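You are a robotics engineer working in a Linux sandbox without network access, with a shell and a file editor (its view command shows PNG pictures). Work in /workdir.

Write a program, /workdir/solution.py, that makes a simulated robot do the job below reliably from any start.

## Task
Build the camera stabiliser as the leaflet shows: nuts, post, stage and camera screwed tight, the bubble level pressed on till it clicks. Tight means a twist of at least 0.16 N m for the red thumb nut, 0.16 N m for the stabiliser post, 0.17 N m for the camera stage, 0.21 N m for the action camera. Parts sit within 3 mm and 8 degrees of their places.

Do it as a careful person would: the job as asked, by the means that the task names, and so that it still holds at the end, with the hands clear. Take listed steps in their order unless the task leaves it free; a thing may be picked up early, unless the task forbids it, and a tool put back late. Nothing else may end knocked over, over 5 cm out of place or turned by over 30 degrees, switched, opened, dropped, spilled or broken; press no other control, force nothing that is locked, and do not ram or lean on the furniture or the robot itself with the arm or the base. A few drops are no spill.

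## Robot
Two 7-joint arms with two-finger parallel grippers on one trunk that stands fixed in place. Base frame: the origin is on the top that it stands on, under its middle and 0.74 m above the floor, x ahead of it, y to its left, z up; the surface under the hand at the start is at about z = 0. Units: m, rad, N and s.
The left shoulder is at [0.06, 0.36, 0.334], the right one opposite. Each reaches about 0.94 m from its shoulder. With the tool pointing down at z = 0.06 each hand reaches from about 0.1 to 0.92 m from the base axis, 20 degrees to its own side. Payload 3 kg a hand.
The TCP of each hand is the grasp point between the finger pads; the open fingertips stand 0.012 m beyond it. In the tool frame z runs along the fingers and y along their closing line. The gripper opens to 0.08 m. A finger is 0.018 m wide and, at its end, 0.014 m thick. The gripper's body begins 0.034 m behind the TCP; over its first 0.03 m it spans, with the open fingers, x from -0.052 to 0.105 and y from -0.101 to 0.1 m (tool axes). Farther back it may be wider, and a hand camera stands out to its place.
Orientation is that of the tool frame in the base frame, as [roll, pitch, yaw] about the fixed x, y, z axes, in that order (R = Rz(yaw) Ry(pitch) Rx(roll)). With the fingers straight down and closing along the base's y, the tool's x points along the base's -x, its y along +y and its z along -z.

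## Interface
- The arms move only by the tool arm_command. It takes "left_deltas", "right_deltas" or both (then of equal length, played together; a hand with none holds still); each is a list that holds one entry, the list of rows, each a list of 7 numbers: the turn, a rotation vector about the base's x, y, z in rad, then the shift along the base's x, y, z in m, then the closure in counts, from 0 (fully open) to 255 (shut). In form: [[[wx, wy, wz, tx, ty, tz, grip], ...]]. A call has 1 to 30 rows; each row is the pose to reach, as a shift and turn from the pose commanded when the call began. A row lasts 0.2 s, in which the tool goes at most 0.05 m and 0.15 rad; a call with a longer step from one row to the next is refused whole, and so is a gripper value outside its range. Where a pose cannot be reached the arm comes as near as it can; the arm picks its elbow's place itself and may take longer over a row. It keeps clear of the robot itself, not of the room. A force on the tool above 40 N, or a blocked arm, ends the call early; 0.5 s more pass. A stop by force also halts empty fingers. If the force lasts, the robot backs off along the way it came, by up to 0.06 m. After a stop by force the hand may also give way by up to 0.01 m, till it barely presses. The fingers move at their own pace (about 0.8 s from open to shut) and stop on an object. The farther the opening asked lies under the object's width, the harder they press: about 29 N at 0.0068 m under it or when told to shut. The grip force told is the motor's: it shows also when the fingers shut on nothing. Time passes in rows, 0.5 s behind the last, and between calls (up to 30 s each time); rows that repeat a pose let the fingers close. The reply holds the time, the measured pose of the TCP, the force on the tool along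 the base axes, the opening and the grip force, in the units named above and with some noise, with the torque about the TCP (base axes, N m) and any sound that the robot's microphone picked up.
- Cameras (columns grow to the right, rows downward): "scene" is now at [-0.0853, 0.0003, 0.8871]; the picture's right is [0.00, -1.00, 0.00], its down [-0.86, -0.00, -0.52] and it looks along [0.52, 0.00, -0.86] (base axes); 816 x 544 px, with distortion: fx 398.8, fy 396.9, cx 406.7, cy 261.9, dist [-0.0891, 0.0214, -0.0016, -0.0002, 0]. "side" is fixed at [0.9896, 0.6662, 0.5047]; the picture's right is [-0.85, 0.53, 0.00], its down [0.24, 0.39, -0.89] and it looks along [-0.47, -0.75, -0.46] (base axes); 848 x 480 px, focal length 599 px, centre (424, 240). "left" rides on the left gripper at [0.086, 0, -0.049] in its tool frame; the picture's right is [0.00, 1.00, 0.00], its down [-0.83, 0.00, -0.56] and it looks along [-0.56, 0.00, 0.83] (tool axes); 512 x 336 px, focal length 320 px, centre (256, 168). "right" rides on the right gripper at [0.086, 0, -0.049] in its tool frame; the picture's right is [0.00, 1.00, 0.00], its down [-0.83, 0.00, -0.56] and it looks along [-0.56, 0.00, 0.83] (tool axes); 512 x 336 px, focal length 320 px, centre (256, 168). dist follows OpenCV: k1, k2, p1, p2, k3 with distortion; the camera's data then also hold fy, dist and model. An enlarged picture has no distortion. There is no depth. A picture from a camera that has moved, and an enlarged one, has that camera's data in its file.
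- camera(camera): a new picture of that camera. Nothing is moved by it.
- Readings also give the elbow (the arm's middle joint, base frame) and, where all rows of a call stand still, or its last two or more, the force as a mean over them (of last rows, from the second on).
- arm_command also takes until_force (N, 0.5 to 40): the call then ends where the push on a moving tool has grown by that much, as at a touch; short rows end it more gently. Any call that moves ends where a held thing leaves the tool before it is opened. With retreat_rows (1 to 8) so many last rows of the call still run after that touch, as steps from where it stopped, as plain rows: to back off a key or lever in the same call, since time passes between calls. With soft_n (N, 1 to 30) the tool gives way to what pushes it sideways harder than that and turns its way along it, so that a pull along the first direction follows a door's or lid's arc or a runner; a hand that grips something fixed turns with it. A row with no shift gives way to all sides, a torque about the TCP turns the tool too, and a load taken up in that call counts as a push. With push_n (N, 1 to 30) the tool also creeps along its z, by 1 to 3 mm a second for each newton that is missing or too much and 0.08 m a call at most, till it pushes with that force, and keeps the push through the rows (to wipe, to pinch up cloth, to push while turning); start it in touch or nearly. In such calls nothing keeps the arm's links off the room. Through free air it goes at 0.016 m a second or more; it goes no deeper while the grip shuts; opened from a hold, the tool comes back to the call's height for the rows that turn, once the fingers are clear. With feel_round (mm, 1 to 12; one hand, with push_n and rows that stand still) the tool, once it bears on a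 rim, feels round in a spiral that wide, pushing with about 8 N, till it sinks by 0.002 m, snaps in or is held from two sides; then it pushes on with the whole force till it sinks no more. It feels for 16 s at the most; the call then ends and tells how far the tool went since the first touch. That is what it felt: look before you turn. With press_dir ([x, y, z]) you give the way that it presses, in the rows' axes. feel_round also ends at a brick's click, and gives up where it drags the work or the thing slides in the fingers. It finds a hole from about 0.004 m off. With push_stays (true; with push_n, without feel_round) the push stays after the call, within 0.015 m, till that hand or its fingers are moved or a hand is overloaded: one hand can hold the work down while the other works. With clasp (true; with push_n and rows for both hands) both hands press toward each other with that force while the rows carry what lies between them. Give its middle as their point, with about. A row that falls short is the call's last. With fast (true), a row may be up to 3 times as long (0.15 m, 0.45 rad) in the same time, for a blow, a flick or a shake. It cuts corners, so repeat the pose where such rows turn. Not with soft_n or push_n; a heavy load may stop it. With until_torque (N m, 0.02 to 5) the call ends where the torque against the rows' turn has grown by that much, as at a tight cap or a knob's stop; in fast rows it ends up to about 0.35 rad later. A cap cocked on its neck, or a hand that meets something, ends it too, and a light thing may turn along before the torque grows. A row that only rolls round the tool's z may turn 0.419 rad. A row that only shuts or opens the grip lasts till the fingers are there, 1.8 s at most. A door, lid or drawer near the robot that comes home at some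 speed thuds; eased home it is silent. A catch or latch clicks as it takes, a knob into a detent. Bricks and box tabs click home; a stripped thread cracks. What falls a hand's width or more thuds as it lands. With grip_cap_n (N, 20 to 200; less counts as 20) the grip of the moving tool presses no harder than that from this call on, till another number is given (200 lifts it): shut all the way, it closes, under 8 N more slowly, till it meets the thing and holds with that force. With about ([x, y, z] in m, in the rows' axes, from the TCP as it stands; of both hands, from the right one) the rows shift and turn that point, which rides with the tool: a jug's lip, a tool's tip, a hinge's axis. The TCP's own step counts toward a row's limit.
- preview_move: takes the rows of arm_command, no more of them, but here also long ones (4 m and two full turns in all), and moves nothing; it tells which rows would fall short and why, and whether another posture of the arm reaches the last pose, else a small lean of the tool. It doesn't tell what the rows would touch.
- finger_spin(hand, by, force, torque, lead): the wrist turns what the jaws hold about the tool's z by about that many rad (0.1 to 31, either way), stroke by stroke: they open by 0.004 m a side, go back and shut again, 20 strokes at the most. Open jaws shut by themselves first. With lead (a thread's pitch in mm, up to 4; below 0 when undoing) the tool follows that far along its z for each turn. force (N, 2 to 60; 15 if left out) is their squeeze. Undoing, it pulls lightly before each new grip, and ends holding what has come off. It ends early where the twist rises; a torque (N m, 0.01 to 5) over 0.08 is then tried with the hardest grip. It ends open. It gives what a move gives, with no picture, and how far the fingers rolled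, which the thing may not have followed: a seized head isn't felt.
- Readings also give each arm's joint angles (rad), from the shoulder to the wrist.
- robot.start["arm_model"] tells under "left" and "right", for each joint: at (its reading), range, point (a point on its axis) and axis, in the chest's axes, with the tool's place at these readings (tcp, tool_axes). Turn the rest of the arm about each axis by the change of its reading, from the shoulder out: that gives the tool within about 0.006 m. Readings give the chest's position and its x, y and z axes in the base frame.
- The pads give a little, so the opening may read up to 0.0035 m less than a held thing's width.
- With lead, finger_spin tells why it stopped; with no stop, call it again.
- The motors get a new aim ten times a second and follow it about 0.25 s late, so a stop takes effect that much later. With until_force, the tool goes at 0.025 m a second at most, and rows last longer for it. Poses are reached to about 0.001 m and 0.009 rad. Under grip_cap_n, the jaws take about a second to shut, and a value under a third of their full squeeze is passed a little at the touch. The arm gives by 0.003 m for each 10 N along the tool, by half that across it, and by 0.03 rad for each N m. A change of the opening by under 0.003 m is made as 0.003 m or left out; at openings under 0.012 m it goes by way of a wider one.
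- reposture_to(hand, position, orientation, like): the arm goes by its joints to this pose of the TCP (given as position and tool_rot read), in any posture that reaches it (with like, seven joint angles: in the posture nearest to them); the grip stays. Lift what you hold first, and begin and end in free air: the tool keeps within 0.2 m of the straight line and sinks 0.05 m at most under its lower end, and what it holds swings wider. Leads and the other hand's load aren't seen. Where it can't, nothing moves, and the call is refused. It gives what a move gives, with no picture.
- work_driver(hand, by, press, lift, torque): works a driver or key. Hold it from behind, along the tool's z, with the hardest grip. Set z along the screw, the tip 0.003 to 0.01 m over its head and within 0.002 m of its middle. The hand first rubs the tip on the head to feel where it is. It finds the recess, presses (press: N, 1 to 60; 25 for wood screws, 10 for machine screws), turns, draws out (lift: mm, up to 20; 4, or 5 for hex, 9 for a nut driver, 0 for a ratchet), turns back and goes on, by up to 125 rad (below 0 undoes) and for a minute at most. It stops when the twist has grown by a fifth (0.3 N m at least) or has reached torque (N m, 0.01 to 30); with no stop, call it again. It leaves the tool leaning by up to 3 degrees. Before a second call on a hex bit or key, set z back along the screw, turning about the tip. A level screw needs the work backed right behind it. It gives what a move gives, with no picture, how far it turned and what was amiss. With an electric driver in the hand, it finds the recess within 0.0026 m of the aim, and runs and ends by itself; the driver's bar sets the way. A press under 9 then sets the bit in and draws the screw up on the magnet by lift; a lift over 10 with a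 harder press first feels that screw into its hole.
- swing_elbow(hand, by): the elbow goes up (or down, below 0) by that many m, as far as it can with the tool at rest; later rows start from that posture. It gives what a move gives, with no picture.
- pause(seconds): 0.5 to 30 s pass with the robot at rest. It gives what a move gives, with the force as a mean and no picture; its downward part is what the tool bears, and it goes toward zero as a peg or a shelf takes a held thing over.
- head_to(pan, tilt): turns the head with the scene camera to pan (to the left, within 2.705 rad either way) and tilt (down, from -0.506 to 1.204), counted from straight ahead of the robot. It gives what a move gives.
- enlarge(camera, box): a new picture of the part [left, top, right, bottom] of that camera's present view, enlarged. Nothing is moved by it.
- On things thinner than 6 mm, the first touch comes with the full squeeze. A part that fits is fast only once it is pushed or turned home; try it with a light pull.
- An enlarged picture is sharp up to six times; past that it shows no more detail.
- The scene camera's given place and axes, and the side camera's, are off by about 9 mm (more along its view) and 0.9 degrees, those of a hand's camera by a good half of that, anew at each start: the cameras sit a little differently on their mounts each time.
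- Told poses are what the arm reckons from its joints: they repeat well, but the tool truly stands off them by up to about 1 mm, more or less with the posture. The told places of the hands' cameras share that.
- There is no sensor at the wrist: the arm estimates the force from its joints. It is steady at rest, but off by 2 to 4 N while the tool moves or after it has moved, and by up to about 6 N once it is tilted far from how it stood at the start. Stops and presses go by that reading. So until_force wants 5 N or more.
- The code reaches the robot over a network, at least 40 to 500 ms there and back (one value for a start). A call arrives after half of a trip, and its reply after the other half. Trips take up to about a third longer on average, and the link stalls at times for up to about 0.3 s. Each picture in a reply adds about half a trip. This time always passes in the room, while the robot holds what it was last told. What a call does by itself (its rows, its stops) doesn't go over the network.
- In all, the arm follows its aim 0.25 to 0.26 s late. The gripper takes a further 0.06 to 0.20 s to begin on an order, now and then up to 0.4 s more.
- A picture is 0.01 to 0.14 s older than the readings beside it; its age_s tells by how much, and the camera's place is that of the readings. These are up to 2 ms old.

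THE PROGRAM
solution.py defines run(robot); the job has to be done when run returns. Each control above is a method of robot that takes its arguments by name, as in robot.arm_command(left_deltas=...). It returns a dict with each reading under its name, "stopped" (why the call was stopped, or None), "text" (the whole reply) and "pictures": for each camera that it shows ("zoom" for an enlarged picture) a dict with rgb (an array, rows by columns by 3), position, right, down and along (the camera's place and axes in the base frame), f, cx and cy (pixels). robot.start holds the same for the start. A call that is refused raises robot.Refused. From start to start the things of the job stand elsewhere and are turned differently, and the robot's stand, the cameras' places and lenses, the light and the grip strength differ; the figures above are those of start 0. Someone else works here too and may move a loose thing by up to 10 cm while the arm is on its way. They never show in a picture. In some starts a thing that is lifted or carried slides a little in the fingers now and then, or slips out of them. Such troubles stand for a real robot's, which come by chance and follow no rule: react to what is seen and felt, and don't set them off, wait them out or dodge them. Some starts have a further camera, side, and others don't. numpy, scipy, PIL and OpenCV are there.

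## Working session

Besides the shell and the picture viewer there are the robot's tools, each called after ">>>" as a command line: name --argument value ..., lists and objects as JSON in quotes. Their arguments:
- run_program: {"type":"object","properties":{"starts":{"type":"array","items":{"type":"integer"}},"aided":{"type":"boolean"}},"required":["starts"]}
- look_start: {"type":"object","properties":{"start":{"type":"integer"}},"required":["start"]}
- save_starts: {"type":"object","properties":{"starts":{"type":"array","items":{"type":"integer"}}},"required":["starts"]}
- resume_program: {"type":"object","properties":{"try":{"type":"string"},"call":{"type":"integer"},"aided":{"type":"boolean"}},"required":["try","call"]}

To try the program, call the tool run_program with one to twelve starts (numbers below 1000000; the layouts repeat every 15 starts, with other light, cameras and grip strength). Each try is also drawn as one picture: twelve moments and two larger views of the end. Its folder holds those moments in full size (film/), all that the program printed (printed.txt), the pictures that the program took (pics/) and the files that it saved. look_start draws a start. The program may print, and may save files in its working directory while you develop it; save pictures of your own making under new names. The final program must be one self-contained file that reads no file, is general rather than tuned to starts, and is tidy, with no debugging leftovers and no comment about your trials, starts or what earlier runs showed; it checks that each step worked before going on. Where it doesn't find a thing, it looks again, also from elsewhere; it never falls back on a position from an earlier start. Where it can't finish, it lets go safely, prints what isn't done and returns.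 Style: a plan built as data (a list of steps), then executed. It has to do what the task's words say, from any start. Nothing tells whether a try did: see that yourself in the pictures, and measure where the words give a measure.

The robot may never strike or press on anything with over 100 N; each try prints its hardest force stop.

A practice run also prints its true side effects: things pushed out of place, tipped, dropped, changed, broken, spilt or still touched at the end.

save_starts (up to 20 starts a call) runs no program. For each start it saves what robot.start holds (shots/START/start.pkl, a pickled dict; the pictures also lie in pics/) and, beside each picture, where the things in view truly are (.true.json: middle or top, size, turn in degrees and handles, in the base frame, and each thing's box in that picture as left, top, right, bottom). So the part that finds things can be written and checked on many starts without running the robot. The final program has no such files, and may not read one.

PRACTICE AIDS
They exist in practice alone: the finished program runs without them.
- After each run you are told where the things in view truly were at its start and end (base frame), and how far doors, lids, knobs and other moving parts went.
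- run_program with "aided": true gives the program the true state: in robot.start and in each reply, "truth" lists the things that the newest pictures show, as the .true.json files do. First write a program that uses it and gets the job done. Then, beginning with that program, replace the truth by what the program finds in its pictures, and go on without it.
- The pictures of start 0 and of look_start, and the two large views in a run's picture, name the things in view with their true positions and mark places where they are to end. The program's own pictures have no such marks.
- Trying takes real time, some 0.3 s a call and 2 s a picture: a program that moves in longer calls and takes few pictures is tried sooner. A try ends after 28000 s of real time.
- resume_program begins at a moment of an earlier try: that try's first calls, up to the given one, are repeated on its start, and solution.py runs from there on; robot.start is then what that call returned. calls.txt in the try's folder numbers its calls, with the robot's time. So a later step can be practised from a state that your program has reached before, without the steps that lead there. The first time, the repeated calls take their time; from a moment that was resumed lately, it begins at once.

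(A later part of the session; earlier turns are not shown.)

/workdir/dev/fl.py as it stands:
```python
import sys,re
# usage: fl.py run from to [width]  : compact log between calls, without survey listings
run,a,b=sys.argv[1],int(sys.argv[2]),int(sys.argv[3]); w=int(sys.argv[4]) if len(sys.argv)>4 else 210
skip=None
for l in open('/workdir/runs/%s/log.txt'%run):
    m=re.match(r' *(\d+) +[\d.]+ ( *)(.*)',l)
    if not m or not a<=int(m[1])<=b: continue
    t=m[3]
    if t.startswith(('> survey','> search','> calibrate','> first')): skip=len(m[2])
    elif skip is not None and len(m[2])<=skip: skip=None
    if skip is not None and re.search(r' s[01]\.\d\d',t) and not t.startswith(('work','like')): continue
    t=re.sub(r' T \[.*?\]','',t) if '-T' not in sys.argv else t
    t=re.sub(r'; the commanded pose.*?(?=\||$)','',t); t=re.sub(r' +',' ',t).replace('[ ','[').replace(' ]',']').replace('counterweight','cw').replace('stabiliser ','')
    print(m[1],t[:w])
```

>>> run_program --starts '[30,31,35,36,38,39,42,44]' --aided true

```text
start 30: the program ran to its end; ended at 1071 s after 620 calls; force stops 0; side effects: none; picture: runs/023_start30/film.png
truly, at the start (base frame, m): large counterweight middle [0.311, -0.319, 0.005], turned -131.0 degrees; large counterweight middle [0.411, -0.161, 0.017], turned -104.0 degrees; small counterweight middle [0.495, -0.149, 0.017], turned 82.0 degrees; large counterweight middle [0.621, -0.231, 0.017], turned -150.0 degrees; large counterweight middle [0.572, -0.392, 0.005], turned 117.0 degrees; small counterweight middle [0.426, -0.358, 0.013], turned 2.0 degrees; bearing ring middle [0.671, -0.051, 0.012], turned -159.0 degrees; gimbal handle middle [0.395, 0.27, 0.052], turned -147.0 degrees; top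 collar middle [0.641, 0.302, 0.018], turned -47.0 degrees; red thumb nut middle [0.374, -0.051, 0.019], turned -92.0 degrees; red thumb nut middle [0.331, -0.241, 0.013], turned 81.0 degrees; stabiliser post middle [0.41, 0.2, 0.095], turned 90.0 degrees; camera stage middle [0.484, 0.296, 0.026], turned 102.0 degrees; action camera middle [0.551, 0.274, 0.032], turned 89.0 degrees; bubble level middle [0.655, 0.109, 0.019], turned -105.0 degrees; stabiliser foot middle [0.495, 0.0, 0.039], turned 90.0 degrees
truly, at the end (base frame, m): large counterweight middle [0.311, -0.319, 0.005], turned -131.0 degrees; large counterweight middle [0.564, -0.007, 0.029], turned 139.0 degrees; small counterweight middle [0.495, -0.149, 0.017], turned 82.0 degrees; large counterweight middle [0.424, 0.025, 0.029], turned -162.0 degrees; large counterweight middle [0.572, -0.392, 0.005], turned 117.0 degrees; small counterweight middle [0.426, -0.359, 0.012], turned 1.0 degrees; bearing ring middle [0.672, -0.051, 0.012], turned -158.0 degrees; gimbal handle middle [0.395, 0.27, 0.052], turned -147.0 degrees; top collar middle [0.641, 0.302, 0.018], turned -47.0 degrees; red thumb nut middle [0.374, -0.051, 0.019], turned -92.0 degrees; red thumb nut middle [0.331, -0.241, 0.013], turned 81.0 degrees; stabiliser post middle [0.494, 0.009, 0.107], turned -39.0 degrees; camera stage middle [0.494, 0.009, 0.193], turned 5.0 degrees; action camera middle [0.493, 0.006, 0.227], turned -17.0 degrees; bubble level middle [0.494, 0.009, 0.253], turned 173.0 degrees; stabiliser foot middle [0.494, 0.009, 0.039], turned -14.0 degrees
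screw on the post: the work is not where it was
screw on the stage: the fingers did not close well on the camera stage
screw on the stage: the camera stage does not lie in the fingers as it should
screw on the camera: the action camera does not go home
screw on the camera: the action camera does not go home
press on the bubble level: the bubble level does not go home
LIMIT
left 2 t 1071.0 wall 2184

start 31: the program ran to its end; ended at 1085 s after 552 calls; force stops 0; side effects: none; picture: runs/023_start31/film.png
truly, at the start (base frame, m): large counterweight middle [0.63, -0.295, 0.017], turned 69.0 degrees; large counterweight middle [0.332, -0.467, 0.011], turned 168.0 degrees; small counterweight middle [0.376, -0.366, 0.017], turned -1.0 degrees; large counterweight middle [0.582, -0.505, 0.005], turned 66.0 degrees; large counterweight middle [0.585, -0.395, 0.017], turned 144.0 degrees; small counterweight middle [0.298, -0.373, 0.005], turned 19.0 degrees; bearing ring middle [0.648, 0.237, 0.016], turned 28.0 degrees; gimbal handle middle [0.48, 0.174, 0.026], turned -58.0 degrees; top collar middle [0.618, 0.138, 0.018], turned -149.0 degrees; red thumb nut middle [0.613, -0.186, 0.019], turned -155.0 degrees; red thumb nut middle [0.486, -0.459, 0.012], turned -59.0 degrees; stabiliser post middle [0.41, 0.1, 0.095], turned 90.0 degrees; camera stage middle [0.498, 0.107, 0.026], turned 151.0 degrees; action camera middle [0.347, 0.132, 0.032], turned -121.0 degrees; bubble level middle [0.607, -0.068, 0.019], turned -95.0 degrees; stabiliser foot middle [0.495, -0.1, 0.039], turned 90.0 degrees
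truly, at the end (base frame, m): large counterweight middle [0.564, -0.085, 0.029], turned -13.0 degrees; large counterweight middle [0.331, -0.468, 0.005], turned 170.0 degrees; small counterweight middle [0.376, -0.366, 0.017], turned -1.0 degrees; large counterweight middle [0.582, -0.505, 0.005], turned 66.0 degrees; large counterweight middle [0.422, -0.108, 0.029], turned 18.0 degrees; small counterweight middle [0.298, -0.373, 0.005], turned 19.0 degrees; bearing ring middle [0.648, 0.237, 0.016], turned 28.0 degrees; gimbal handle middle [0.48, 0.175, 0.026], turned -57.0 degrees; top collar middle [0.618, 0.138, 0.018], turned -149.0 degrees; red thumb nut middle [0.613, -0.186, 0.019], turned -155.0 degrees; red thumb nut middle [0.486, -0.46, 0.012], turned -65.0 degrees; stabiliser post middle [0.493, -0.096, 0.107], turned 168.0 degrees; camera stage middle [0.493, -0.096, 0.193], turned 25.0 degrees; action camera middle [0.493, -0.1, 0.227], turned 0.0 degrees; bubble level middle [0.493, -0.096, 0.253], turned -133.0 degrees; tour t-shirt middle [0.286, -0.586, 0.035], its own corners (two of the hem, then the upper outer ends) [[0.262, -0.526, 0.001], [0.309, -0.577, 0.001], [0.276, -0.692, 0.001], [0.247, -0.61, 0.001]], the middle of its top edge [0.265, -0.602, 0.077], 17% lying open
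screw on the post: the work is not where it was
screw on the camera: the action camera does not lie in the fingers as it should
screw on the camera: the action camera has moved
screw on the camera: the action camera does not go home
left 0 t 1084.7 wall 2265

start 35: the program ran to its end; ended at 1222 s after 592 calls; force stops 0; side effects: none; picture: runs/023_start35/film.png
truly, at the start (base frame, m): large counterweight middle [0.574, -0.135, 0.017], turned 63.0 degrees; large counterweight middle [0.378, -0.227, 0.017], turned -4.0 degrees; small counterweight middle [0.419, -0.105, 0.017], turned 56.0 degrees; large counterweight middle [0.624, -0.225, 0.017], turned -132.0 degrees; large counterweight middle [0.349, -0.072, 0.017], turned 142.0 degrees; small counterweight middle [0.391, -0.167, 0.017], turned 96.0 degrees; bearing ring middle [0.545, 0.301, 0.016], turned -135.0 degrees; gimbal handle middle [0.296, 0.151, 0.014], turned 161.0 degrees; top collar middle [0.576, 0.033, 0.018], turned 37.0 degrees; red thumb nut middle [0.567, -0.3, 0.019], turned 173.0 degrees; red thumb nut middle [0.519, -0.37, 0.007], turned -117.0 degrees; stabiliser post middle [0.41, 0.2, 0.095], turned 90.0 degrees; camera stage middle [0.466, 0.201, 0.026], turned 66.0 degrees; action camera middle [0.336, 0.288, 0.029], turned 6.0 degrees; bubble level middle [0.624, 0.365, 0.011], turned -6.0 degrees; red patch plug middle [0.433, 0.439, 0.007], turned -25.0 degrees
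truly, at the end (base frame, m): large counterweight middle [0.563, 0.005, 0.029], turned -87.0 degrees; large counterweight middle [0.378, -0.227, 0.017], turned -4.0 degrees; small counterweight middle [0.419, -0.105, 0.017], turned 56.0 degrees; large counterweight middle [0.624, -0.225, 0.017], turned -132.0 degrees; large counterweight middle [0.42, -0.004, 0.029], turned -50.0 degrees; small counterweight middle [0.391, -0.167, 0.017], turned 96.0 degrees; bearing ring middle [0.545, 0.301, 0.016], turned -135.0 degrees; gimbal handle middle [0.296, 0.151, 0.014], turned 161.0 degrees; top collar middle [0.599, -0.034, 0.018], turned 64.0 degrees; red thumb nut middle [0.567, -0.3, 0.019], turned 173.0 degrees; red thumb nut middle [0.519, -0.37, 0.007], turned -117.0 degrees; stabiliser post middle [0.491, 0.0, 0.107], turned -56.0 degrees; camera stage middle [0.491, 0.0, 0.193], turned 140.0 degrees; action camera middle [0.494, -0.002, 0.227], turned 39.0 degrees; bubble level middle [0.491, 0.0, 0.253], turned -60.0 degrees; tour t-shirt middle [0.286, -0.486, 0.035], its own corners (two of the hem, then the upper outer ends) [[0.262, -0.426, 0.001], [0.309, -0.477, 0.001], [0.276, -0.592, 0.001], [0.247, -0.51, 0.001]], the middle of its top edge [0.265, -0.502, 0.077], 17% lying open
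screw on the post: the stabiliser post does not go onto its pin
screw on the post: the stabiliser post does not go onto its pin
screw on the post: the work is not where it was
left 0 t 1221.9 wall 2720

start 36: the program ran to its end; ended at 940 s after 481 calls; force stops 0; side effects: none; picture: runs/023_start36/film.png
truly, at the start (base frame, m): large counterweight middle [0.637, -0.244, 0.017], turned 132.0 degrees; large counterweight middle [0.456, -0.245, 0.017], turned 112.0 degrees; small counterweight middle [0.62, -0.162, 0.017], turned -105.0 degrees; large counterweight middle [0.39, -0.517, 0.005], turned -178.0 degrees; large counterweight middle [0.361, -0.23, 0.017], turned -129.0 degrees; small counterweight middle [0.598, -0.5, 0.005], turned -10.0 degrees; bearing ring middle [0.352, -0.064, 0.016], turned 173.0 degrees; gimbal handle middle [0.549, 0.085, 0.026], turned -3.0 degrees; top collar middle [0.628, -0.063, 0.018], turned -65.0 degrees; red thumb nut middle [0.555, -0.194, 0.019], turned 68.0 degrees; red thumb nut middle [0.463, -0.325, 0.019], turned -152.0 degrees; stabiliser post middle [0.41, 0.1, 0.095], turned 90.0 degrees; camera stage middle [0.483, 0.057, 0.026], turned 125.0 degrees; action camera middle [0.325, 0.174, 0.025], turned 0.0 degrees; bubble level middle [0.654, -0.012, 0.019], turned 23.0 degrees; stabiliser foot middle [0.495, -0.1, 0.039], turned 90.0 degrees
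truly, at the end (base frame, m): large counterweight middle [0.637, -0.244, 0.017], turned 132.0 degrees; large counterweight middle [0.493, -0.171, 0.029], turned -146.0 degrees; small counterweight middle [0.62, -0.162, 0.017], turned -105.0 degrees; large counterweight middle [0.39, -0.517, 0.005], turned -178.0 degrees; large counterweight middle [0.511, -0.028, 0.029], turned -149.0 degrees; small counterweight middle [0.598, -0.5, 0.005], turned -10.0 degrees; bearing ring middle [0.352, -0.064, 0.016], turned 173.0 degrees; gimbal handle middle [0.549, 0.085, 0.026], turned -3.0 degrees; top collar middle [0.628, -0.063, 0.018], turned -65.0 degrees; red thumb nut middle [0.544, -0.211, 0.019], turned 96.0 degrees; red thumb nut middle [0.463, -0.325, 0.019], turned -152.0 degrees; stabiliser post middle [0.502, -0.099, 0.107], turned 57.0 degrees; camera stage middle [0.502, -0.099, 0.193], turned 24.0 degrees; action camera middle [0.501, -0.102, 0.227], turned -28.0 degrees; bubble level middle [0.502, -0.099, 0.253], turned 62.0 degrees; tour t-shirt middle [0.286, -0.586, 0.035], its own corners (two of the hem, then the upper outer ends) [[0.262, -0.526, 0.001], [0.309, -0.577, 0.001], [0.276, -0.692, 0.001], [0.247, -0.61, 0.001]], the middle of its top edge [0.265, -0.602, 0.077], 17% lying open
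screw on the post: the work is not where it was
screw on the camera: the work is not where it was
screw on the camera: the work is not where it was
left 0 t 940.0 wall 2068

start 38: the program ran to its end; ended at 1177 s after 611 calls; force stops 0; side effects: none; picture: runs/023_start38/film.png
truly, at the start (base frame, m): large counterweight middle [0.369, -0.409, 0.017], turned 173.0 degrees; large counterweight middle [0.325, -0.301, 0.011], turned 178.0 degrees; small counterweight middle [0.553, -0.433, 0.017], turned 110.0 degrees; large counterweight middle [0.471, -0.42, 0.017], turned 93.0 degrees; large counterweight middle [0.564, -0.29, 0.017], turned -155.0 degrees; small counterweight middle [0.6, -0.149, 0.017], turned 160.0 degrees; bearing ring middle [0.617, -0.079, 0.016], turned 113.0 degrees; gimbal handle middle [0.56, 0.074, 0.026], turned 146.0 degrees; top collar middle [0.663, 0.145, 0.018], turned 164.0 degrees; red thumb nut middle [0.498, -0.494, 0.007], turned -161.0 degrees; red thumb nut middle [0.368, -0.227, 0.019], turned -48.0 degrees; stabiliser post middle [0.41, 0.1, 0.095], turned 90.0 degrees; camera stage middle [0.478, 0.082, 0.026], turned -179.0 degrees; action camera middle [0.364, 0.015, 0.032], turned -44.0 degrees; bubble level middle [0.686, 0.04, 0.011], turned 113.0 degrees; stabiliser foot middle [0.495, -0.1, 0.039], turned 90.0 degrees
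truly, at the end (base frame, m): large counterweight middle [0.369, -0.409, 0.017], turned 173.0 degrees; large counterweight middle [0.419, -0.122, 0.029], turned -167.0 degrees; small counterweight middle [0.553, -0.433, 0.017], turned 110.0 degrees; large counterweight middle [0.471, -0.42, 0.017], turned 93.0 degrees; large counterweight middle [0.557, -0.082, 0.029], turned -160.0 degrees; small counterweight middle [0.6, -0.149, 0.017], turned 160.0 degrees; bearing ring middle [0.617, -0.079, 0.016], turned 113.0 degrees; gimbal handle middle [0.584, 0.06, 0.026], turned 121.0 degrees; top collar middle [0.663, 0.145, 0.018], turned 164.0 degrees; red thumb nut middle [0.498, -0.494, 0.007], turned -161.0 degrees; red thumb nut middle [0.368, -0.227, 0.019], turned -48.0 degrees; stabiliser post middle [0.488, -0.102, 0.107], turned -24.0 degrees; camera stage middle [0.488, -0.102, 0.193], turned -46.0 degrees; action camera middle [0.489, -0.105, 0.227], turned 18.0 degrees; bubble level middle [0.488, -0.102, 0.253], turned 117.0 degrees; tour t-shirt middle [0.286, -0.586, 0.035], its own corners (two of the hem, then the upper outer ends) [[0.262, -0.526, 0.001], [0.309, -0.577, 0.001], [0.276, -0.692, 0.001], [0.247, -0.61, 0.001]], the middle of its top edge [0.265, -0.602, 0.077], 17% lying open
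screw on the post: the stabiliser post does not go onto its pin
screw on the post: the work is not where it was
screw on the stage: the camera stage slipped out of the fingers
screw on the camera: the action camera slipped out of the fingers
left 0 t 1177.0 wall 2662

start 39: the program ran to its end; ended at 1407 s after 581 calls; force stops 3, the hardest at 64 N; side effects: none; picture: runs/023_start39/film.png
truly, at the start (base frame, m): large counterweight middle [0.392, -0.129, 0.017], turned -108.0 degrees; large counterweight middle [0.399, 0.078, 0.017], turned -99.0 degrees; small counterweight middle [0.508, -0.092, 0.017], turned 88.0 degrees; large counterweight middle [0.321, 0.059, 0.005], turned -37.0 degrees; large counterweight middle [0.319, -0.203, 0.005], turned 64.0 degrees; small counterweight middle [0.413, -0.259, 0.012], turned -157.0 degrees; bearing ring middle [0.643, 0.204, 0.016], turned 59.0 degrees; gimbal handle middle [0.512, 0.443, 0.02], turned -86.0 degrees; top collar middle [0.557, 0.084, 0.018], turned 34.0 degrees; red thumb nut middle [0.458, -0.179, 0.019], turned -138.0 degrees; red thumb nut middle [0.376, -0.037, 0.019], turned 156.0 degrees; stabiliser post middle [0.41, 0.3, 0.095], turned 90.0 degrees; camera stage middle [0.354, 0.246, 0.026], turned -104.0 degrees; action camera middle [0.506, 0.253, 0.032], turned -143.0 degrees; bubble level middle [0.66, 0.413, 0.019], turned -141.0 degrees; stabiliser foot middle [0.495, 0.1, 0.039], turned 90.0 degrees
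truly, at the end (base frame, m): large counterweight middle [0.497, 0.032, 0.034], turned 64.0 degrees; large counterweight middle [0.502, -0.113, 0.034], turned 82.0 degrees; small counterweight middle [0.511, -0.17, 0.017], turned 116.0 degrees; large counterweight middle [0.321, 0.059, 0.005], turned -37.0 degrees; large counterweight middle [0.319, -0.203, 0.005], turned 64.0 degrees; small counterweight middle [0.413, -0.261, 0.012], turned -156.0 degrees; bearing ring middle [0.643, 0.204, 0.016], turned 59.0 degrees; gimbal handle middle [0.512, 0.443, 0.02], turned -86.0 degrees; top collar middle [0.462, -0.123, 0.019], turned 78.0 degrees; red thumb nut middle [0.458, -0.179, 0.019], turned -138.0 degrees; red thumb nut middle [0.376, -0.037, 0.019], turned 156.0 degrees; stabiliser post middle [0.515, -0.039, 0.111], turned -111.0 degrees; camera stage middle [0.532, -0.039, 0.196], turned 57.0 degrees; action camera middle [0.541, -0.042, 0.232], turned 13.0 degrees; bubble level middle [0.66, 0.413, 0.019], turned -141.0 degrees; orange patch lead middle [0.34, 0.65, 0.003]
screw on the post: the stabiliser post does not go onto its pin
screw on the post: the stabiliser post does not go onto its pin
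screw on the camera: the action camera does not lie in the fingers as it should
screw on the camera: the work is not where it was
screw on the camera: the action camera is not where it was seen
screw on the camera: the action camera is not where it was seen
screw on the camera: the arm was held up on its way
screw on the camera: the arm was held up on its way
screw on the camera: the action camera is not where it was seen
screw on the camera: the action camera is not where it was seen
left 3 t 1407.0 wall 2960

start 42: the program ran to its end; ended at 951 s after 449 calls; force stops 0; side effects: none; picture: runs/023_start42/film.png
truly, at the start (base frame, m): large counterweight middle [0.371, -0.273, 0.017], turned -156.0 degrees; large counterweight middle [0.637, -0.135, 0.017], turned 74.0 degrees; small counterweight middle [0.421, -0.099, 0.017], turned 6.0 degrees; large counterweight middle [0.385, -0.199, 0.017], turned -1.0 degrees; large counterweight middle [0.374, -0.393, 0.005], turned 114.0 degrees; small counterweight middle [0.313, -0.109, 0.005], turned -159.0 degrees; bearing ring middle [0.658, 0.023, 0.016], turned 134.0 degrees; gimbal handle middle [0.307, 0.121, 0.015], turned 25.0 degrees; top collar middle [0.419, 0.052, 0.018], turned -67.0 degrees; red thumb nut middle [0.455, -0.199, 0.019], turned 15.0 degrees; red thumb nut middle [0.326, -0.185, 0.007], turned -65.0 degrees; stabiliser post middle [0.41, 0.2, 0.095], turned 90.0 degrees; camera stage middle [0.371, 0.254, 0.026], turned 9.0 degrees; action camera middle [0.603, 0.151, 0.032], turned -25.0 degrees; bubble level middle [0.585, 0.046, 0.019], turned 42.0 degrees; stabiliser foot middle [0.495, 0.0, 0.039], turned 90.0 degrees
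truly, at the end (base frame, m): large counterweight middle [0.371, -0.273, 0.017], turned -156.0 degrees; large counterweight middle [0.522, 0.069, 0.029], turned -23.0 degrees; small counterweight middle [0.421, -0.099, 0.017], turned 6.0 degrees; large counterweight middle [0.464, -0.062, 0.029], turned -54.0 degrees; large counterweight middle [0.374, -0.393, 0.005], turned 114.0 degrees; small counterweight middle [0.313, -0.109, 0.005], turned -159.0 degrees; bearing ring middle [0.658, 0.023, 0.016], turned 134.0 degrees; gimbal handle middle [0.304, 0.121, 0.015], turned 50.0 degrees; top collar middle [0.419, 0.052, 0.018], turned -67.0 degrees; red thumb nut middle [0.455, -0.199, 0.019], turned 15.0 degrees; red thumb nut middle [0.326, -0.185, 0.007], turned -65.0 degrees; stabiliser post middle [0.493, 0.003, 0.107], turned 47.0 degrees; camera stage middle [0.493, 0.003, 0.193], turned 93.0 degrees; action camera middle [0.496, 0.002, 0.227], turned 64.0 degrees; bubble level middle [0.493, 0.003, 0.253], turned 92.0 degrees; tour t-shirt middle [0.286, -0.486, 0.035], its own corners (two of the hem, then the upper outer ends) [[0.262, -0.426, 0.001], [0.309, -0.477, 0.001], [0.275, -0.592, 0.001], [0.247, -0.511, 0.001]], the middle of its top edge [0.264, -0.502, 0.077], 17% lying open
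screw on the post: the work is not where it was
left 0 t 951.1 wall 2082

start 44: the program ran to its end; ended at 1160 s after 511 calls; force stops 0; side effects: none; picture: runs/023_start44/film.png
truly, at the start (base frame, m): large counterweight middle [0.278, -0.369, 0.005], turned -67.0 degrees; large counterweight middle [0.416, -0.383, 0.017], turned -41.0 degrees; small counterweight middle [0.625, -0.323, 0.017], turned 87.0 degrees; large counterweight middle [0.374, -0.205, 0.017], turned -16.0 degrees; large counterweight middle [0.563, -0.314, 0.017], turned -178.0 degrees; small counterweight middle [0.643, -0.143, 0.017], turned 179.0 degrees; bearing ring middle [0.674, 0.065, 0.011], turned 155.0 degrees; gimbal handle middle [0.408, 0.047, 0.026], turned 29.0 degrees; top collar middle [0.456, 0.22, 0.018], turned -134.0 degrees; red thumb nut middle [0.564, -0.427, 0.019], turned -50.0 degrees; red thumb nut middle [0.569, -0.169, 0.019], turned 161.0 degrees; stabiliser post middle [0.41, 0.1, 0.095], turned 90.0 degrees; camera stage middle [0.509, 0.139, 0.026], turned 134.0 degrees; action camera middle [0.61, 0.086, 0.032], turned 111.0 degrees; bubble level middle [0.556, -0.118, 0.019], turned 142.0 degrees; stabiliser foot middle [0.495, -0.1, 0.039], turned 90.0 degrees
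truly, at the end (base frame, m): large counterweight middle [0.278, -0.369, 0.005], turned -67.0 degrees; large counterweight middle [0.416, -0.383, 0.017], turned -41.0 degrees; small counterweight middle [0.625, -0.323, 0.017], turned 87.0 degrees; large counterweight middle [0.567, -0.12, 0.029], turned -122.0 degrees; large counterweight middle [0.429, -0.077, 0.029], turned 13.0 degrees; small counterweight middle [0.643, -0.143, 0.017], turned 179.0 degrees; bearing ring middle [0.675, 0.065, 0.011], turned 156.0 degrees; gimbal handle middle [0.408, 0.047, 0.026], turned 29.0 degrees; top collar middle [0.456, 0.22, 0.018], turned -134.0 degrees; red thumb nut middle [0.564, -0.427, 0.019], turned -50.0 degrees; red thumb nut middle [0.569, -0.169, 0.019], turned 162.0 degrees; stabiliser post middle [0.498, -0.099, 0.107], turned 133.0 degrees; camera stage middle [0.498, -0.099, 0.193], turned 161.0 degrees; action camera middle [0.5, -0.102, 0.227], turned 31.0 degrees; bubble level middle [0.548, -0.156, 0.019], turned 160.0 degrees; tour t-shirt middle [0.286, -0.586, 0.035], its own corners (two of the hem, then the upper outer ends) [[0.262, -0.526, 0.001], [0.309, -0.577, 0.001], [0.276, -0.692, 0.001], [0.247, -0.61, 0.001]], the middle of its top edge [0.265, -0.602, 0.077], 17% lying open
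screw on the stage: the work is not where it was
screw on the camera: the action camera has moved
press on the bubble level: found no way to take the bubble level
press on the bubble level: found no way to take the bubble level
press on the bubble level: found no way to take the bubble level
press on the bubble level: found no way to take the bubble level
press on the bubble level: found no way to take the bubble level
press on the bubble level: found no way to take the bubble level
press on the bubble level: found no way to take the bubble level
press on the bubble level: found no way to take the bubble level
left 2 t 1160.2 wall 2158
```

```bash
cd /workdir; cat tmp/ps.txt | head -14; for r in runs/023_*; do echo "== $r"; grep -E "STEP|twist |felt|height|FAILED" $r/log.txt | awk '$1>90' | sed -E 's/^ *([0-9]+) +[0-9.]+ +/\1 /; s/^[0-9]+ twist /t/; s/=== STEP [0-9]+ (.*) wall.*/\n  [\1]/; s/height ([-0-9.]+) (True|False).*foot stabiliser foot.*\] yaw ([-0-9.]+) tilt.*/h\1\2(foot \3)/; s/stabiliser |action |camera stage/ /g' | awk '!(/FAILED/ && $0==p){printf "%s ", $0} {p=$0}' | sed 's/  *\[/\n  [/g' | cut -c1-900; echo; done
```

```text
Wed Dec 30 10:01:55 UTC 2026
USER       PID %CPU %MEM    VSZ   RSS TTY      STAT START   TIME COMMAND
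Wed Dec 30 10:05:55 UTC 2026
USER       PID %CPU %MEM    VSZ   RSS TTY      STAT START   TIME COMMAND
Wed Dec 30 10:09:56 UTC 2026
USER       PID %CPU %MEM    VSZ   RSS TTY      STAT START   TIME COMMAND
== runs/023_start30
t0.03 t0.02 t0.01 t0.03 t0.03 t0.27 t0.12 t0.20 t0.28 175 felt True 179 FAILED the work is not where it was 186
  [screw on the post] 188 h0.6True(foot 36.8) t0.29 t0.29 201 felt True 205 h0.8True(foot 34.0) 205
  [screw on the stage] 214 FAILED the fingers did not close well on the   220
  [screw on the stage] 232 FAILED the   does not lie in the fingers as it should 241
  [screw on the stage] t0.02 t0.08 t0.02 t0.28 t0.27 304 felt True 308 h1.3True(foot 29.3) 308
  [screw on the camera] t0.02 t0.01 t0.06 t0.04 t0.04 t0.33 t0.35 383 felt True 388 h2.1True(foot 29.0) t0.50 t0.52 401 felt True 405 h2.0True(foot 26.2) t0.21 t0.48 t0.41 422 felt True 426 h1.9True(foot 19.2) t0.30 t0.31 439 felt True 447
  [screw on the camera] 449 h2.2True(foot 14.5) t0.16 t0.46 t0.62 466 felt True 470 h1.5True(foot 8.4) t0.18 t0.14 t0.50 t0.44 491 felt True 495 h1.6True(foot -1.4) t0.41 t0.25 508 felt True 517
  [screw on the camera] 519 h1.8True(foot 172.2) t0.19 t0.44 t0.48 536 felt True 540 h1.0True(foot 166.2) 540
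  [press on the bubble level] 562 felt False 566 h1.5True(foot 166.3) 573 felt True 577 h1.5True(foot 166.4) 584 felt True 588 h1.4True(foot 166.5) 595 felt True 603
  [press on the bubble level] 605 h1.4True(foot 166.5) 612 felt True 616 h1.5True(foot 166.6) 

== runs/023_start31
t0.01 t0.00 t0.14 t0.02 t0.09 t0.00 t0.02 t0.06 t0.26 t0.29 193 felt True 197 FAILED the work is not where it was 204
  [screw on the post] 206 h0.5True(foot 42.8) t0.28 t0.21 219 felt True 223 h0.4True(foot 42.7) 223
  [screw on the stage] t0.02 t0.04 t0.07 t0.03 t0.23 t0.24 280 felt True 284 h1.0True(foot 41.2) 284
  [screw on the camera] 294 FAILED the  camera does not lie in the fingers as it should 303
  [screw on the camera] 343 FAILED the  camera has moved 349
  [screw on the camera] t0.03 t0.08 t0.05 t0.05 t0.03 t0.09 t0.36 t0.35 412 felt True 417 h2.0True(foot 20.6) t0.22 t0.57 430 felt True 434 h1.8True(foot 19.3) t0.50 t0.47 447 felt True 451 h1.8True(foot 16.3) t0.60 t0.38 464 felt True 472
  [screw on the camera] 474 h0.5True(foot 12.8) t0.59 t0.63 487 felt True 492 h0.5True(foot 10.0) 492
  [press on the bubble level] 535 felt False 539 h0.6True(foot 9.6) 546 felt True 550 h0.5True(foot 9.2) 550
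  [take the hands away] 

== runs/023_start35
150 FAILED the  post does not go onto its pin 159
  [screw on the post] 220 FAILED the  post does not go onto its pin 229
  [screw on the post] t0.03 t0.01 t0.02 t0.02 t0.02 t0.02 t0.35 t0.34 310 felt True 314 FAILED the work is not where it was 321
  [screw on the post] 323 h-0.1True(foot 10.5) t0.16 t0.28 t0.27 340 felt True 344 h0.2True(foot 9.6) 344
  [screw on the stage] t0.02 t0.02 t0.01 t0.05 t0.22 t0.29 410 felt True 414 h1.1True(foot 4.0) 414
  [screw on the camera] t0.01 t0.01 t0.07 t0.02 t0.03 t0.02 t0.04 t0.31 t0.32 531 felt True 535 h1.1True(foot 3.5) 535
  [press on the bubble level] 575 felt False 579 h1.1True(foot 3.7) 586 felt True 590 h0.9True(foot 3.7) 590
  [take the hands away] 

== runs/023_start36
t0.00 t0.08 t0.06 t0.01 t0.04 t0.15 t0.20 t0.16 t0.19 t0.23 188 felt True 192 FAILED the work is not where it was 199
  [screw on the post] 201 h-0.1True(foot 33.1) t0.39 t0.28 214 felt True 218 h-0.0True(foot 32.7) 218
  [screw on the stage] t0.01 t0.02 t0.05 t0.29 t0.50 270 felt True 275 h0.7True(foot 25.7) 275
  [screw on the camera] t0.06 t0.10 t0.06 t0.05 t0.03 t0.01 t0.03 t0.30 t0.35 388 felt True 392 FAILED the work is not where it was 399
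  [screw on the camera] 401 h0.4True(foot 131.9) t0.43 t0.51 414 felt True 418 FAILED the work is not where it was 425
  [screw on the camera] 427 h0.1True(foot 90.8) t0.53 t0.37 440 felt True 444 h0.2True(foot 82.7) 444
  [press on the bubble level] 464 felt False 468 h0.7True(foot 82.6) 475 felt True 479 h0.8True(foot 82.6) 479
  [take the hands away] 

== runs/023_start38
107 h0.2True(foot 90.2) 107
  [screw on the post] 161 FAILED the  post does not go onto its pin 170
  [screw on the post] t0.00 t0.02 t0.05 t0.06 t0.01 t0.02 t0.26 t0.33 260 felt True 264 FAILED the work is not where it was 271
  [screw on the post] 273 h0.3True(foot 34.1) t0.24 t0.29 286 felt True 290 h0.5True(foot 33.2) 290
  [screw on the stage] 309
  [screw on the stage] t0.00 t0.09 t0.20 t0.02 t0.04 t0.04 t0.34 t0.23 370 felt True 374 h1.1True(foot 17.2) 374
  [screw on the camera] 388 FAILED the  camera slipped out of the fingers 394
  [screw on the camera] t0.12 t0.08 t0.06 t0.11 t0.02 t0.06 t0.00 t0.00 t0.03 t0.30 t0.30 530 felt True 535 h1.6True(foot 16.2) t0.27 t0.25 548 felt True 552 h0.9True(foot 16.3) 552
  [press on the bubble level] 594 felt False 598 h1.0True(foot 16.8) 605 felt True 609 h1.0True(foot 16.8) 609
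  [take the hands away] 

== runs/023_start39
92 h1.1True(foot 89.8) 92
  [screw on the post] 150 FAILED the  post does not go onto its pin 159
  [screw on the post] 213 FAILED the  post does not go onto its pin 222
  [screw on the post] t0.05 t0.02 t0.15 t0.01 t0.06 t0.00 t0.11 t0.17 t0.13 t0.09 t0.23 t0.06 t0.08 t0.04 t0.12 t0.04 t0.04 t0.16 t0.08 t0.29 t0.31 368 felt True 372 h0.2True(foot 107.0) 372
  [screw on the stage] t0.04 t0.04 t0.05 t0.01 t0.17 t0.33 t0.24 452 felt True 456 h1.3True(foot 103.5) 456
  [screw on the camera] 466 FAILED the  camera does not lie in the fingers as it should 475
  [screw on the camera] 522 FAILED the work is not where it was 524 FAILED the arm was held up on its way 532
  [screw on the camera] 534 FAILED the  camera is not where it was seen 541
  [screw on the camera] 543 FAILED the  camera is not where it was seen 550
  [screw on the camera] 551 FAILED the arm was held up on its way 558
  [screw on the camera] 559 FAILED the arm was held up on its way 566
  [screw on the camera] 568 FAILED the  camera is not where it was seen 575
  [screw on the camera] 577 FAILED the  camera is not where it was seen 

== runs/023_start42
t0.10 t0.18 t0.01 t0.02 t0.02 t0.02 t0.01 t0.02 t0.00 t0.06 t0.21 t0.23 188 felt True 192 FAILED the work is not where it was 199
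  [screw on the post] 201 h0.1True(foot 61.1) t0.23 t0.27 214 felt True 218 h-0.1True(foot 60.1) 218
  [screw on the stage] t0.02 t0.09 t0.07 t0.05 t0.01 t0.03 t0.27 t0.32 279 felt True 283 h0.9True(foot 58.8) 283
  [screw on the camera] t0.03 t0.00 t0.06 t0.04 t0.03 t0.15 t0.06 t0.35 t0.17 t0.50 t0.25 405 felt True 409 h0.6True(foot 64.8) 409
  [press on the bubble level] 432 felt False 436 h0.8True(foot 66.1) 443 felt True 447 h0.7True(foot 65.8) 447
  [take the hands away] 

== runs/023_start44
95 h0.9True(foot 90.4) 95
  [screw on the post] t0.01 t0.03 t0.00 t0.01 t0.26 t0.27 149 felt True 154 h0.1True(foot 88.2) 154
  [screw on the stage] t0.03 t0.06 t0.01 t0.04 t0.06 t0.02 t0.20 t0.23 228 felt True 232 FAILED the work is not where it was 239
  [screw on the stage] 241 h1.3True(foot 163.9) t0.31 t0.36 254 felt True 258 h1.1True(foot 163.9) 258
  [screw on the camera] 281 FAILED the  camera has moved 287
  [screw on the camera] t0.01 t0.01 t0.07 t0.06 t0.02 t0.05 t0.00 t0.16 t0.09 t0.25 t0.29 371 felt True 375 h1.4True(foot 162.4) 375
  [press on the bubble level] 388 FAILED found no way to take the bubble level 394
  [press on the bubble level] 405 FAILED found no way to take the bubble level 411
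  [press on the bubble level] 422 FAILED found no way to take the bubble level 428
  [press on the bubble level] 439 FAILED found no way to take the bubble level 445
  [press on the bubble level] 456 FAILED found no way to take the bubble level 462
  [press on the bubble level] 473 FAILED found no way to take the bubble level 479
  [press on the bubble level] 490 FAILED found no way to take the bubble level 496
  [press on the bubble level] 507 FAILED found no way to take the bubble level 
```

```bash
cd /workdir && python dev/fl.py 023_start42 409 449 260 | grep -v " work 0"; grep -il "click" runs/023_*/log.txt; grep -h -i -o "sound.*\|heard.*\|microphone.*" runs/02*/log.txt | cut -c1-100 | sort | uniq -c | sort -rn | head
```

```text
409 height 0.6 True action camera [495.1 1.3 202.1] yaw 62.4 tilt 0.0 s0.64 | err [0. 0.8 0.3] true yaw 63.0 tilt 0 foot foot [495.1 1.3 12.] yaw 64.8 tilt 0.0 s0.00 | err [0.1 0.3 -0.1] true yaw 64.0 tilt 0
409 === STEP 7 press on the bubble level wall 1925
409 > fetch 
409 > examine left bubble level
410 . l n21 g0 p [596.9 63.6 126.3] yaw -119.7 tilt 0.1 F [1.5, -0.8, 0.6] gap 80.1 gf 0 el 0.52 q [-0.4 0.8 1. 1.9 -0.9 0.9 -1.] 
412 . l n30 g0 p [596.2 63.7 170.7] yaw 60.4 tilt 15.0 F [0.9, -0.4, -1.4] gap 80.1 gf 0 el 0.58 q [-0.2 0.5 0.7 2. -0.1 0.8 1.6] 
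413 . l n3 g0 p [596.4 63.6 90.5] yaw 60.4 tilt 15.0 F [1.7, -0.8, 0.3] gap 80.1 gf 0 el 0.54 q 
414 bubble level [585.6 45.7 12.] yaw 0.5 tilt 0.0 s0.60 | err [0.6 -0.3 0.2] true yaw 42.0 tilt 0
414 > grip left bubble level 
415 . l n21 g140 p [585.2 45.6 82.6] yaw -14.0 tilt 0.2 F [0.9, -0.9, -0.1] gap 35.9 gf 0 el 0.53 q [-0.1 0.7 0.7 1.9 -0.7 0.7 0.7] 
416 likeness grip 0.60 bubble level [585.4 46.1 12.] yaw 0.5 tilt 0.0 s0.60 | err [0.4 0.1 0.2] true yaw 42.0 tilt 0
417 . l n1 g140 p [585. 46.1 72.4] yaw -14.0 tilt 0.2 F [-0.8, -1.1, 1.1] gap 35.9 gf 0 el 0.53 q 
418 . l n5 g140 _force=8 p [584.7 46.1 27.5] yaw -14.0 tilt 0.2 F [2.3, 0.2, -1.8] gap 35.9 gf 0 el 0.50 q the left forearm leant on something, up to 5 N
419 . l n1 g255 p [584.8 46.2 27.4] yaw -14.0 tilt 0.2 F [2.6, 0.3, -1.5] gap 21.1 gf 36 el 0.50 q 
419 grasp [585.6 45.7 27.5] yaw 165.5 tilt 180.0 gap 36 margin 10 cost 0.66 load [-0.7 0. 15.4] yaw 165.5 tilt 179.8
419 > lift left bubble level
420 likeness measure_load 0.16 bubble level [585.4 45.6 12.7] yaw 0.4 tilt 1.1 s0.60 | err [0.3 -0.5 0.8] true yaw 42.0 tilt 0
421 . l n3 g255 p [585.7 46.1 47.9] yaw -14.1 tilt 0.2 F [1.2, -0.6, 0.1] gap 21.1 gf 36 el 0.51 q 
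422 . l n2 g255 p [585.4 46.4 82.4] yaw -14.0 tilt 0.2 F [0.3, -2.2, 0.4] gap 21.1 gf 36 el 0.53 q 
422 illusion [0.4 0. -0.7] [0. 0. 0.] known [-0.7 -0.8 15.4] yaw 165.5 tilt 179.1
423 . l n13 g255 p [493.5 2.4 312.4] yaw 35.5 tilt 0.7 F [0.8, -0.1, 1.4] gap 21.1 gf 36 el 0.64 q [-0.2 0.1 0.9 2.1 -0.1 1. 1.4] 
423 > thread_on left 
423 > line_up left 
424 likeness measure_load 0.54 bubble level [493.2 1.2 298.4] yaw 49.9 tilt 0.8 s0.60 | err [-0.9 -0.7 1.6] true yaw 91.0 tilt 1
425 . l n1 g255 p [496.4 1.6 311.4] yaw 35.9 tilt 0.7 F [0.2, -0.2, 0.1] gap 21.1 gf 36 el 0.64 q 
426 likeness measure_load 0.51 bubble level [495.4 0.5 297.6] yaw 50.4 tilt 0.1 s0.60 | err [-1.6 -1.5 1.7] true yaw 92.0 tilt 1
426 tip [495.4 0.9 252.] home [496.1 1.5 259.8] yaw -144.1 tilt 179.4 load [1.1 -0.1 14.3] yaw 165.5 tilt 179.4 foot [495.3 0.9 12.] yaw 65.5 tilt 0.0
427 . l n5 g255 p [495.8 1.2 268.9] yaw 35.9 tilt 0.7 F [-0.5, -0.6, 0.7] gap 21.1 gf 36 el 0.64 q 
428 . l n2 g255 _force=8 p [495.9 1.2 263.2] yaw 36.4 tilt 0.7 F [0.7, -0.2, -6.7] gap 21.1 gf 36 el 0.63 q heard: snap | stopped in row 2: F was asked
429 . l n18 g255 _force=30 p [497.5 1.2 260.5] yaw 36.4 tilt 1.1 F [-0.8, 3.1, 27.3] gap 21.1 gf 36 el 0.63 q [-0.2 0.2 0.9 2.1 -0.2 0.9 1.5] 
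430 . l n1 g255 p [495.8 1.7 260.8] yaw 36.5 tilt 0.8 F [1.3, -0.3, -5.0] gap 21.1 gf 36 el 0.63 q 
430 > push_to_click left 
431 . l n18 g255 _force=30 p [497.2 1.3 260.5] yaw 36.5 tilt 0.9 F [0.9, 0.3, 0.7] gap 21.1 gf 36 el 0.63 q [-0.2 0.2 0.9 2.1 -0.2 0.9 1.5] stopped in row 18: F was asked
432 . l n1 g255 p [496.1 1.7 260.5] yaw 36.3 tilt 0.7 F [1.3, 1.1, -0.8] gap 21.1 gf 36 el 0.63 q 
432 felt False
433 . l n1 g149 p [496.1 1.7 260.5] yaw 36.3 tilt 0.7 F [1.6, -0.7, -0.3] gap 33.0 gf 0 el 0.63 q 
434 . l n3 g149 p [495.2 1.2 314.7] yaw 36.4 tilt 0.7 F [1.1, -0.7, -0.3] gap 33.0 gf 0 el 0.64 q 
434 > sight left bubble level
435 . l n6 g0 p [491.2 1.5 335.3] yaw 0.5 tilt 0.3 F [1.3, -1.4, -0.9] gap 80.1 gf 0 el 0.65 q 
436 height 0.8 True bubble level [493.7 3.2 246.3] yaw 66.1 tilt 0.0 s0.73 | err [-0.3 0.2 0.4] true yaw 92.0 tilt 0 foot foot [493.7 3.2 12.] yaw 66.1 tilt 0.0 s0.00 | err [-0.3 0.2 -0.1] true yaw 66.0 tilt 0
436 > take_hold left bubble level
436 > grip left bubble level 
437 . l n6 g140 p [493.3 3.2 316.6] yaw 36.4 tilt 0.3 F [-0.1, -1.7, 0.4] gap 35.9 gf 0 el 0.64 q 
438 likeness grip 0.81 bubble level [494. 2.8 246.3] yaw 66.1 tilt 0.0 s0.73 | err [-0. -0.2 0.4] true yaw 92.0 tilt 0
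439 . l n1 g140 p [493.6 2.9 306.8] yaw 36.4 tilt 0.3 F [1.4, -1.0, 0.8] gap 35.9 gf 0 el 0.64 q 
440 . l n5 g140 _force=8 p [493.8 3.4 261.1] yaw 36.4 tilt 0.4 F [1.0, -0.9, 0.3] gap 35.9 gf 0 el 0.64 q 
441 . l n1 g255 p [493.8 3.4 261.3] yaw 36.4 tilt 0.3 F [1.0, -0.8, 0.5] gap 21.1 gf 36 el 0.64 q 
441 grasp [493.7 3.2 261.8] yaw -143.9 tilt 180.0 gap 36 margin 4 cost 0.96 load [0.3 0. 15.] yaw 150.3 tilt 179.7
441 > push_to_click left 
442 . l n18 g255 _force=30 p [494.5 2.6 260.3] yaw 36.3 tilt 0.3 F [0.1, -0.9, 1.3] gap 20.8 gf 36 el 0.63 q [-0.2 0.2 0.9 2.1 -0.2 0.9 1.5] stopped in row 16: F was asked
443 . l n1 g255 p [493.9 2.9 260.3] yaw 36.3 tilt 0.2 F [1.2, -0.2, -0.8] gap 20.8 gf 36 el 0.64 q 
443 felt True
444 . l n1 g150 p [493.8 3. 260.3] yaw 36.3 tilt 0.2 F [1.2, -0.6, 0.2] gap 33.0 gf 0 el 0.64 q 
445 . l n3 g150 p [493.4 3.1 315.] yaw 36.3 tilt 0.2 F [0.6, -2.1, -0.5] gap 33.0 gf 0 el 0.64 q 
445 > sight left bubble level
446 . l n6 g0 p [489.8 3.7 335.8] yaw 0.2 tilt 0.1 F [1.1, -0.6, -0.4] gap 79.8 gf 0 el 0.65 q 
447 height 0.7 True bubble level [492.8 3.7 246.2] yaw 65.8 tilt 0.0 s0.71 | err [-0.2 0.7 0.4] true yaw 92.0 tilt 0 foot foot [492.9 3.7 12.] yaw 65.8 tilt 0.0 s0.00 | err [-0.1 0.7 -0.1] true yaw 65.0 tilt 0
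447 === STEP 8 take the hands away wall 2078
448 . l n2 g0 p [489.7 3.7 379.5] yaw 0.3 tilt 0.2 F [2.9, 0.1, -0.1] gap 79.8 gf 0 el 0.65 q 
449 . l repo n1 g0 p [359.4 619.6 359.8] yaw 34.4 tilt 0.1 F [2.1, -0.9, -0.8] gap 79.8 gf 0 el 0.65 q 
449 END left 0
runs/023_start30/log.txt
runs/023_start31/log.txt
runs/023_start35/log.txt
runs/023_start36/log.txt
runs/023_start38/log.txt
runs/023_start42/log.txt
      2 heard: snap | stopped in row 18: F was asked; the commanded pose now lies on the row's line, as far 
      2 heard: snap
      1 heard: snap | stopped in row 2: F was asked; the commanded pose now lies on the row's line, as far a
      1 heard: snap | stopped in row 17: F was asked; the commanded pose now lies on the row's line, as far 
```

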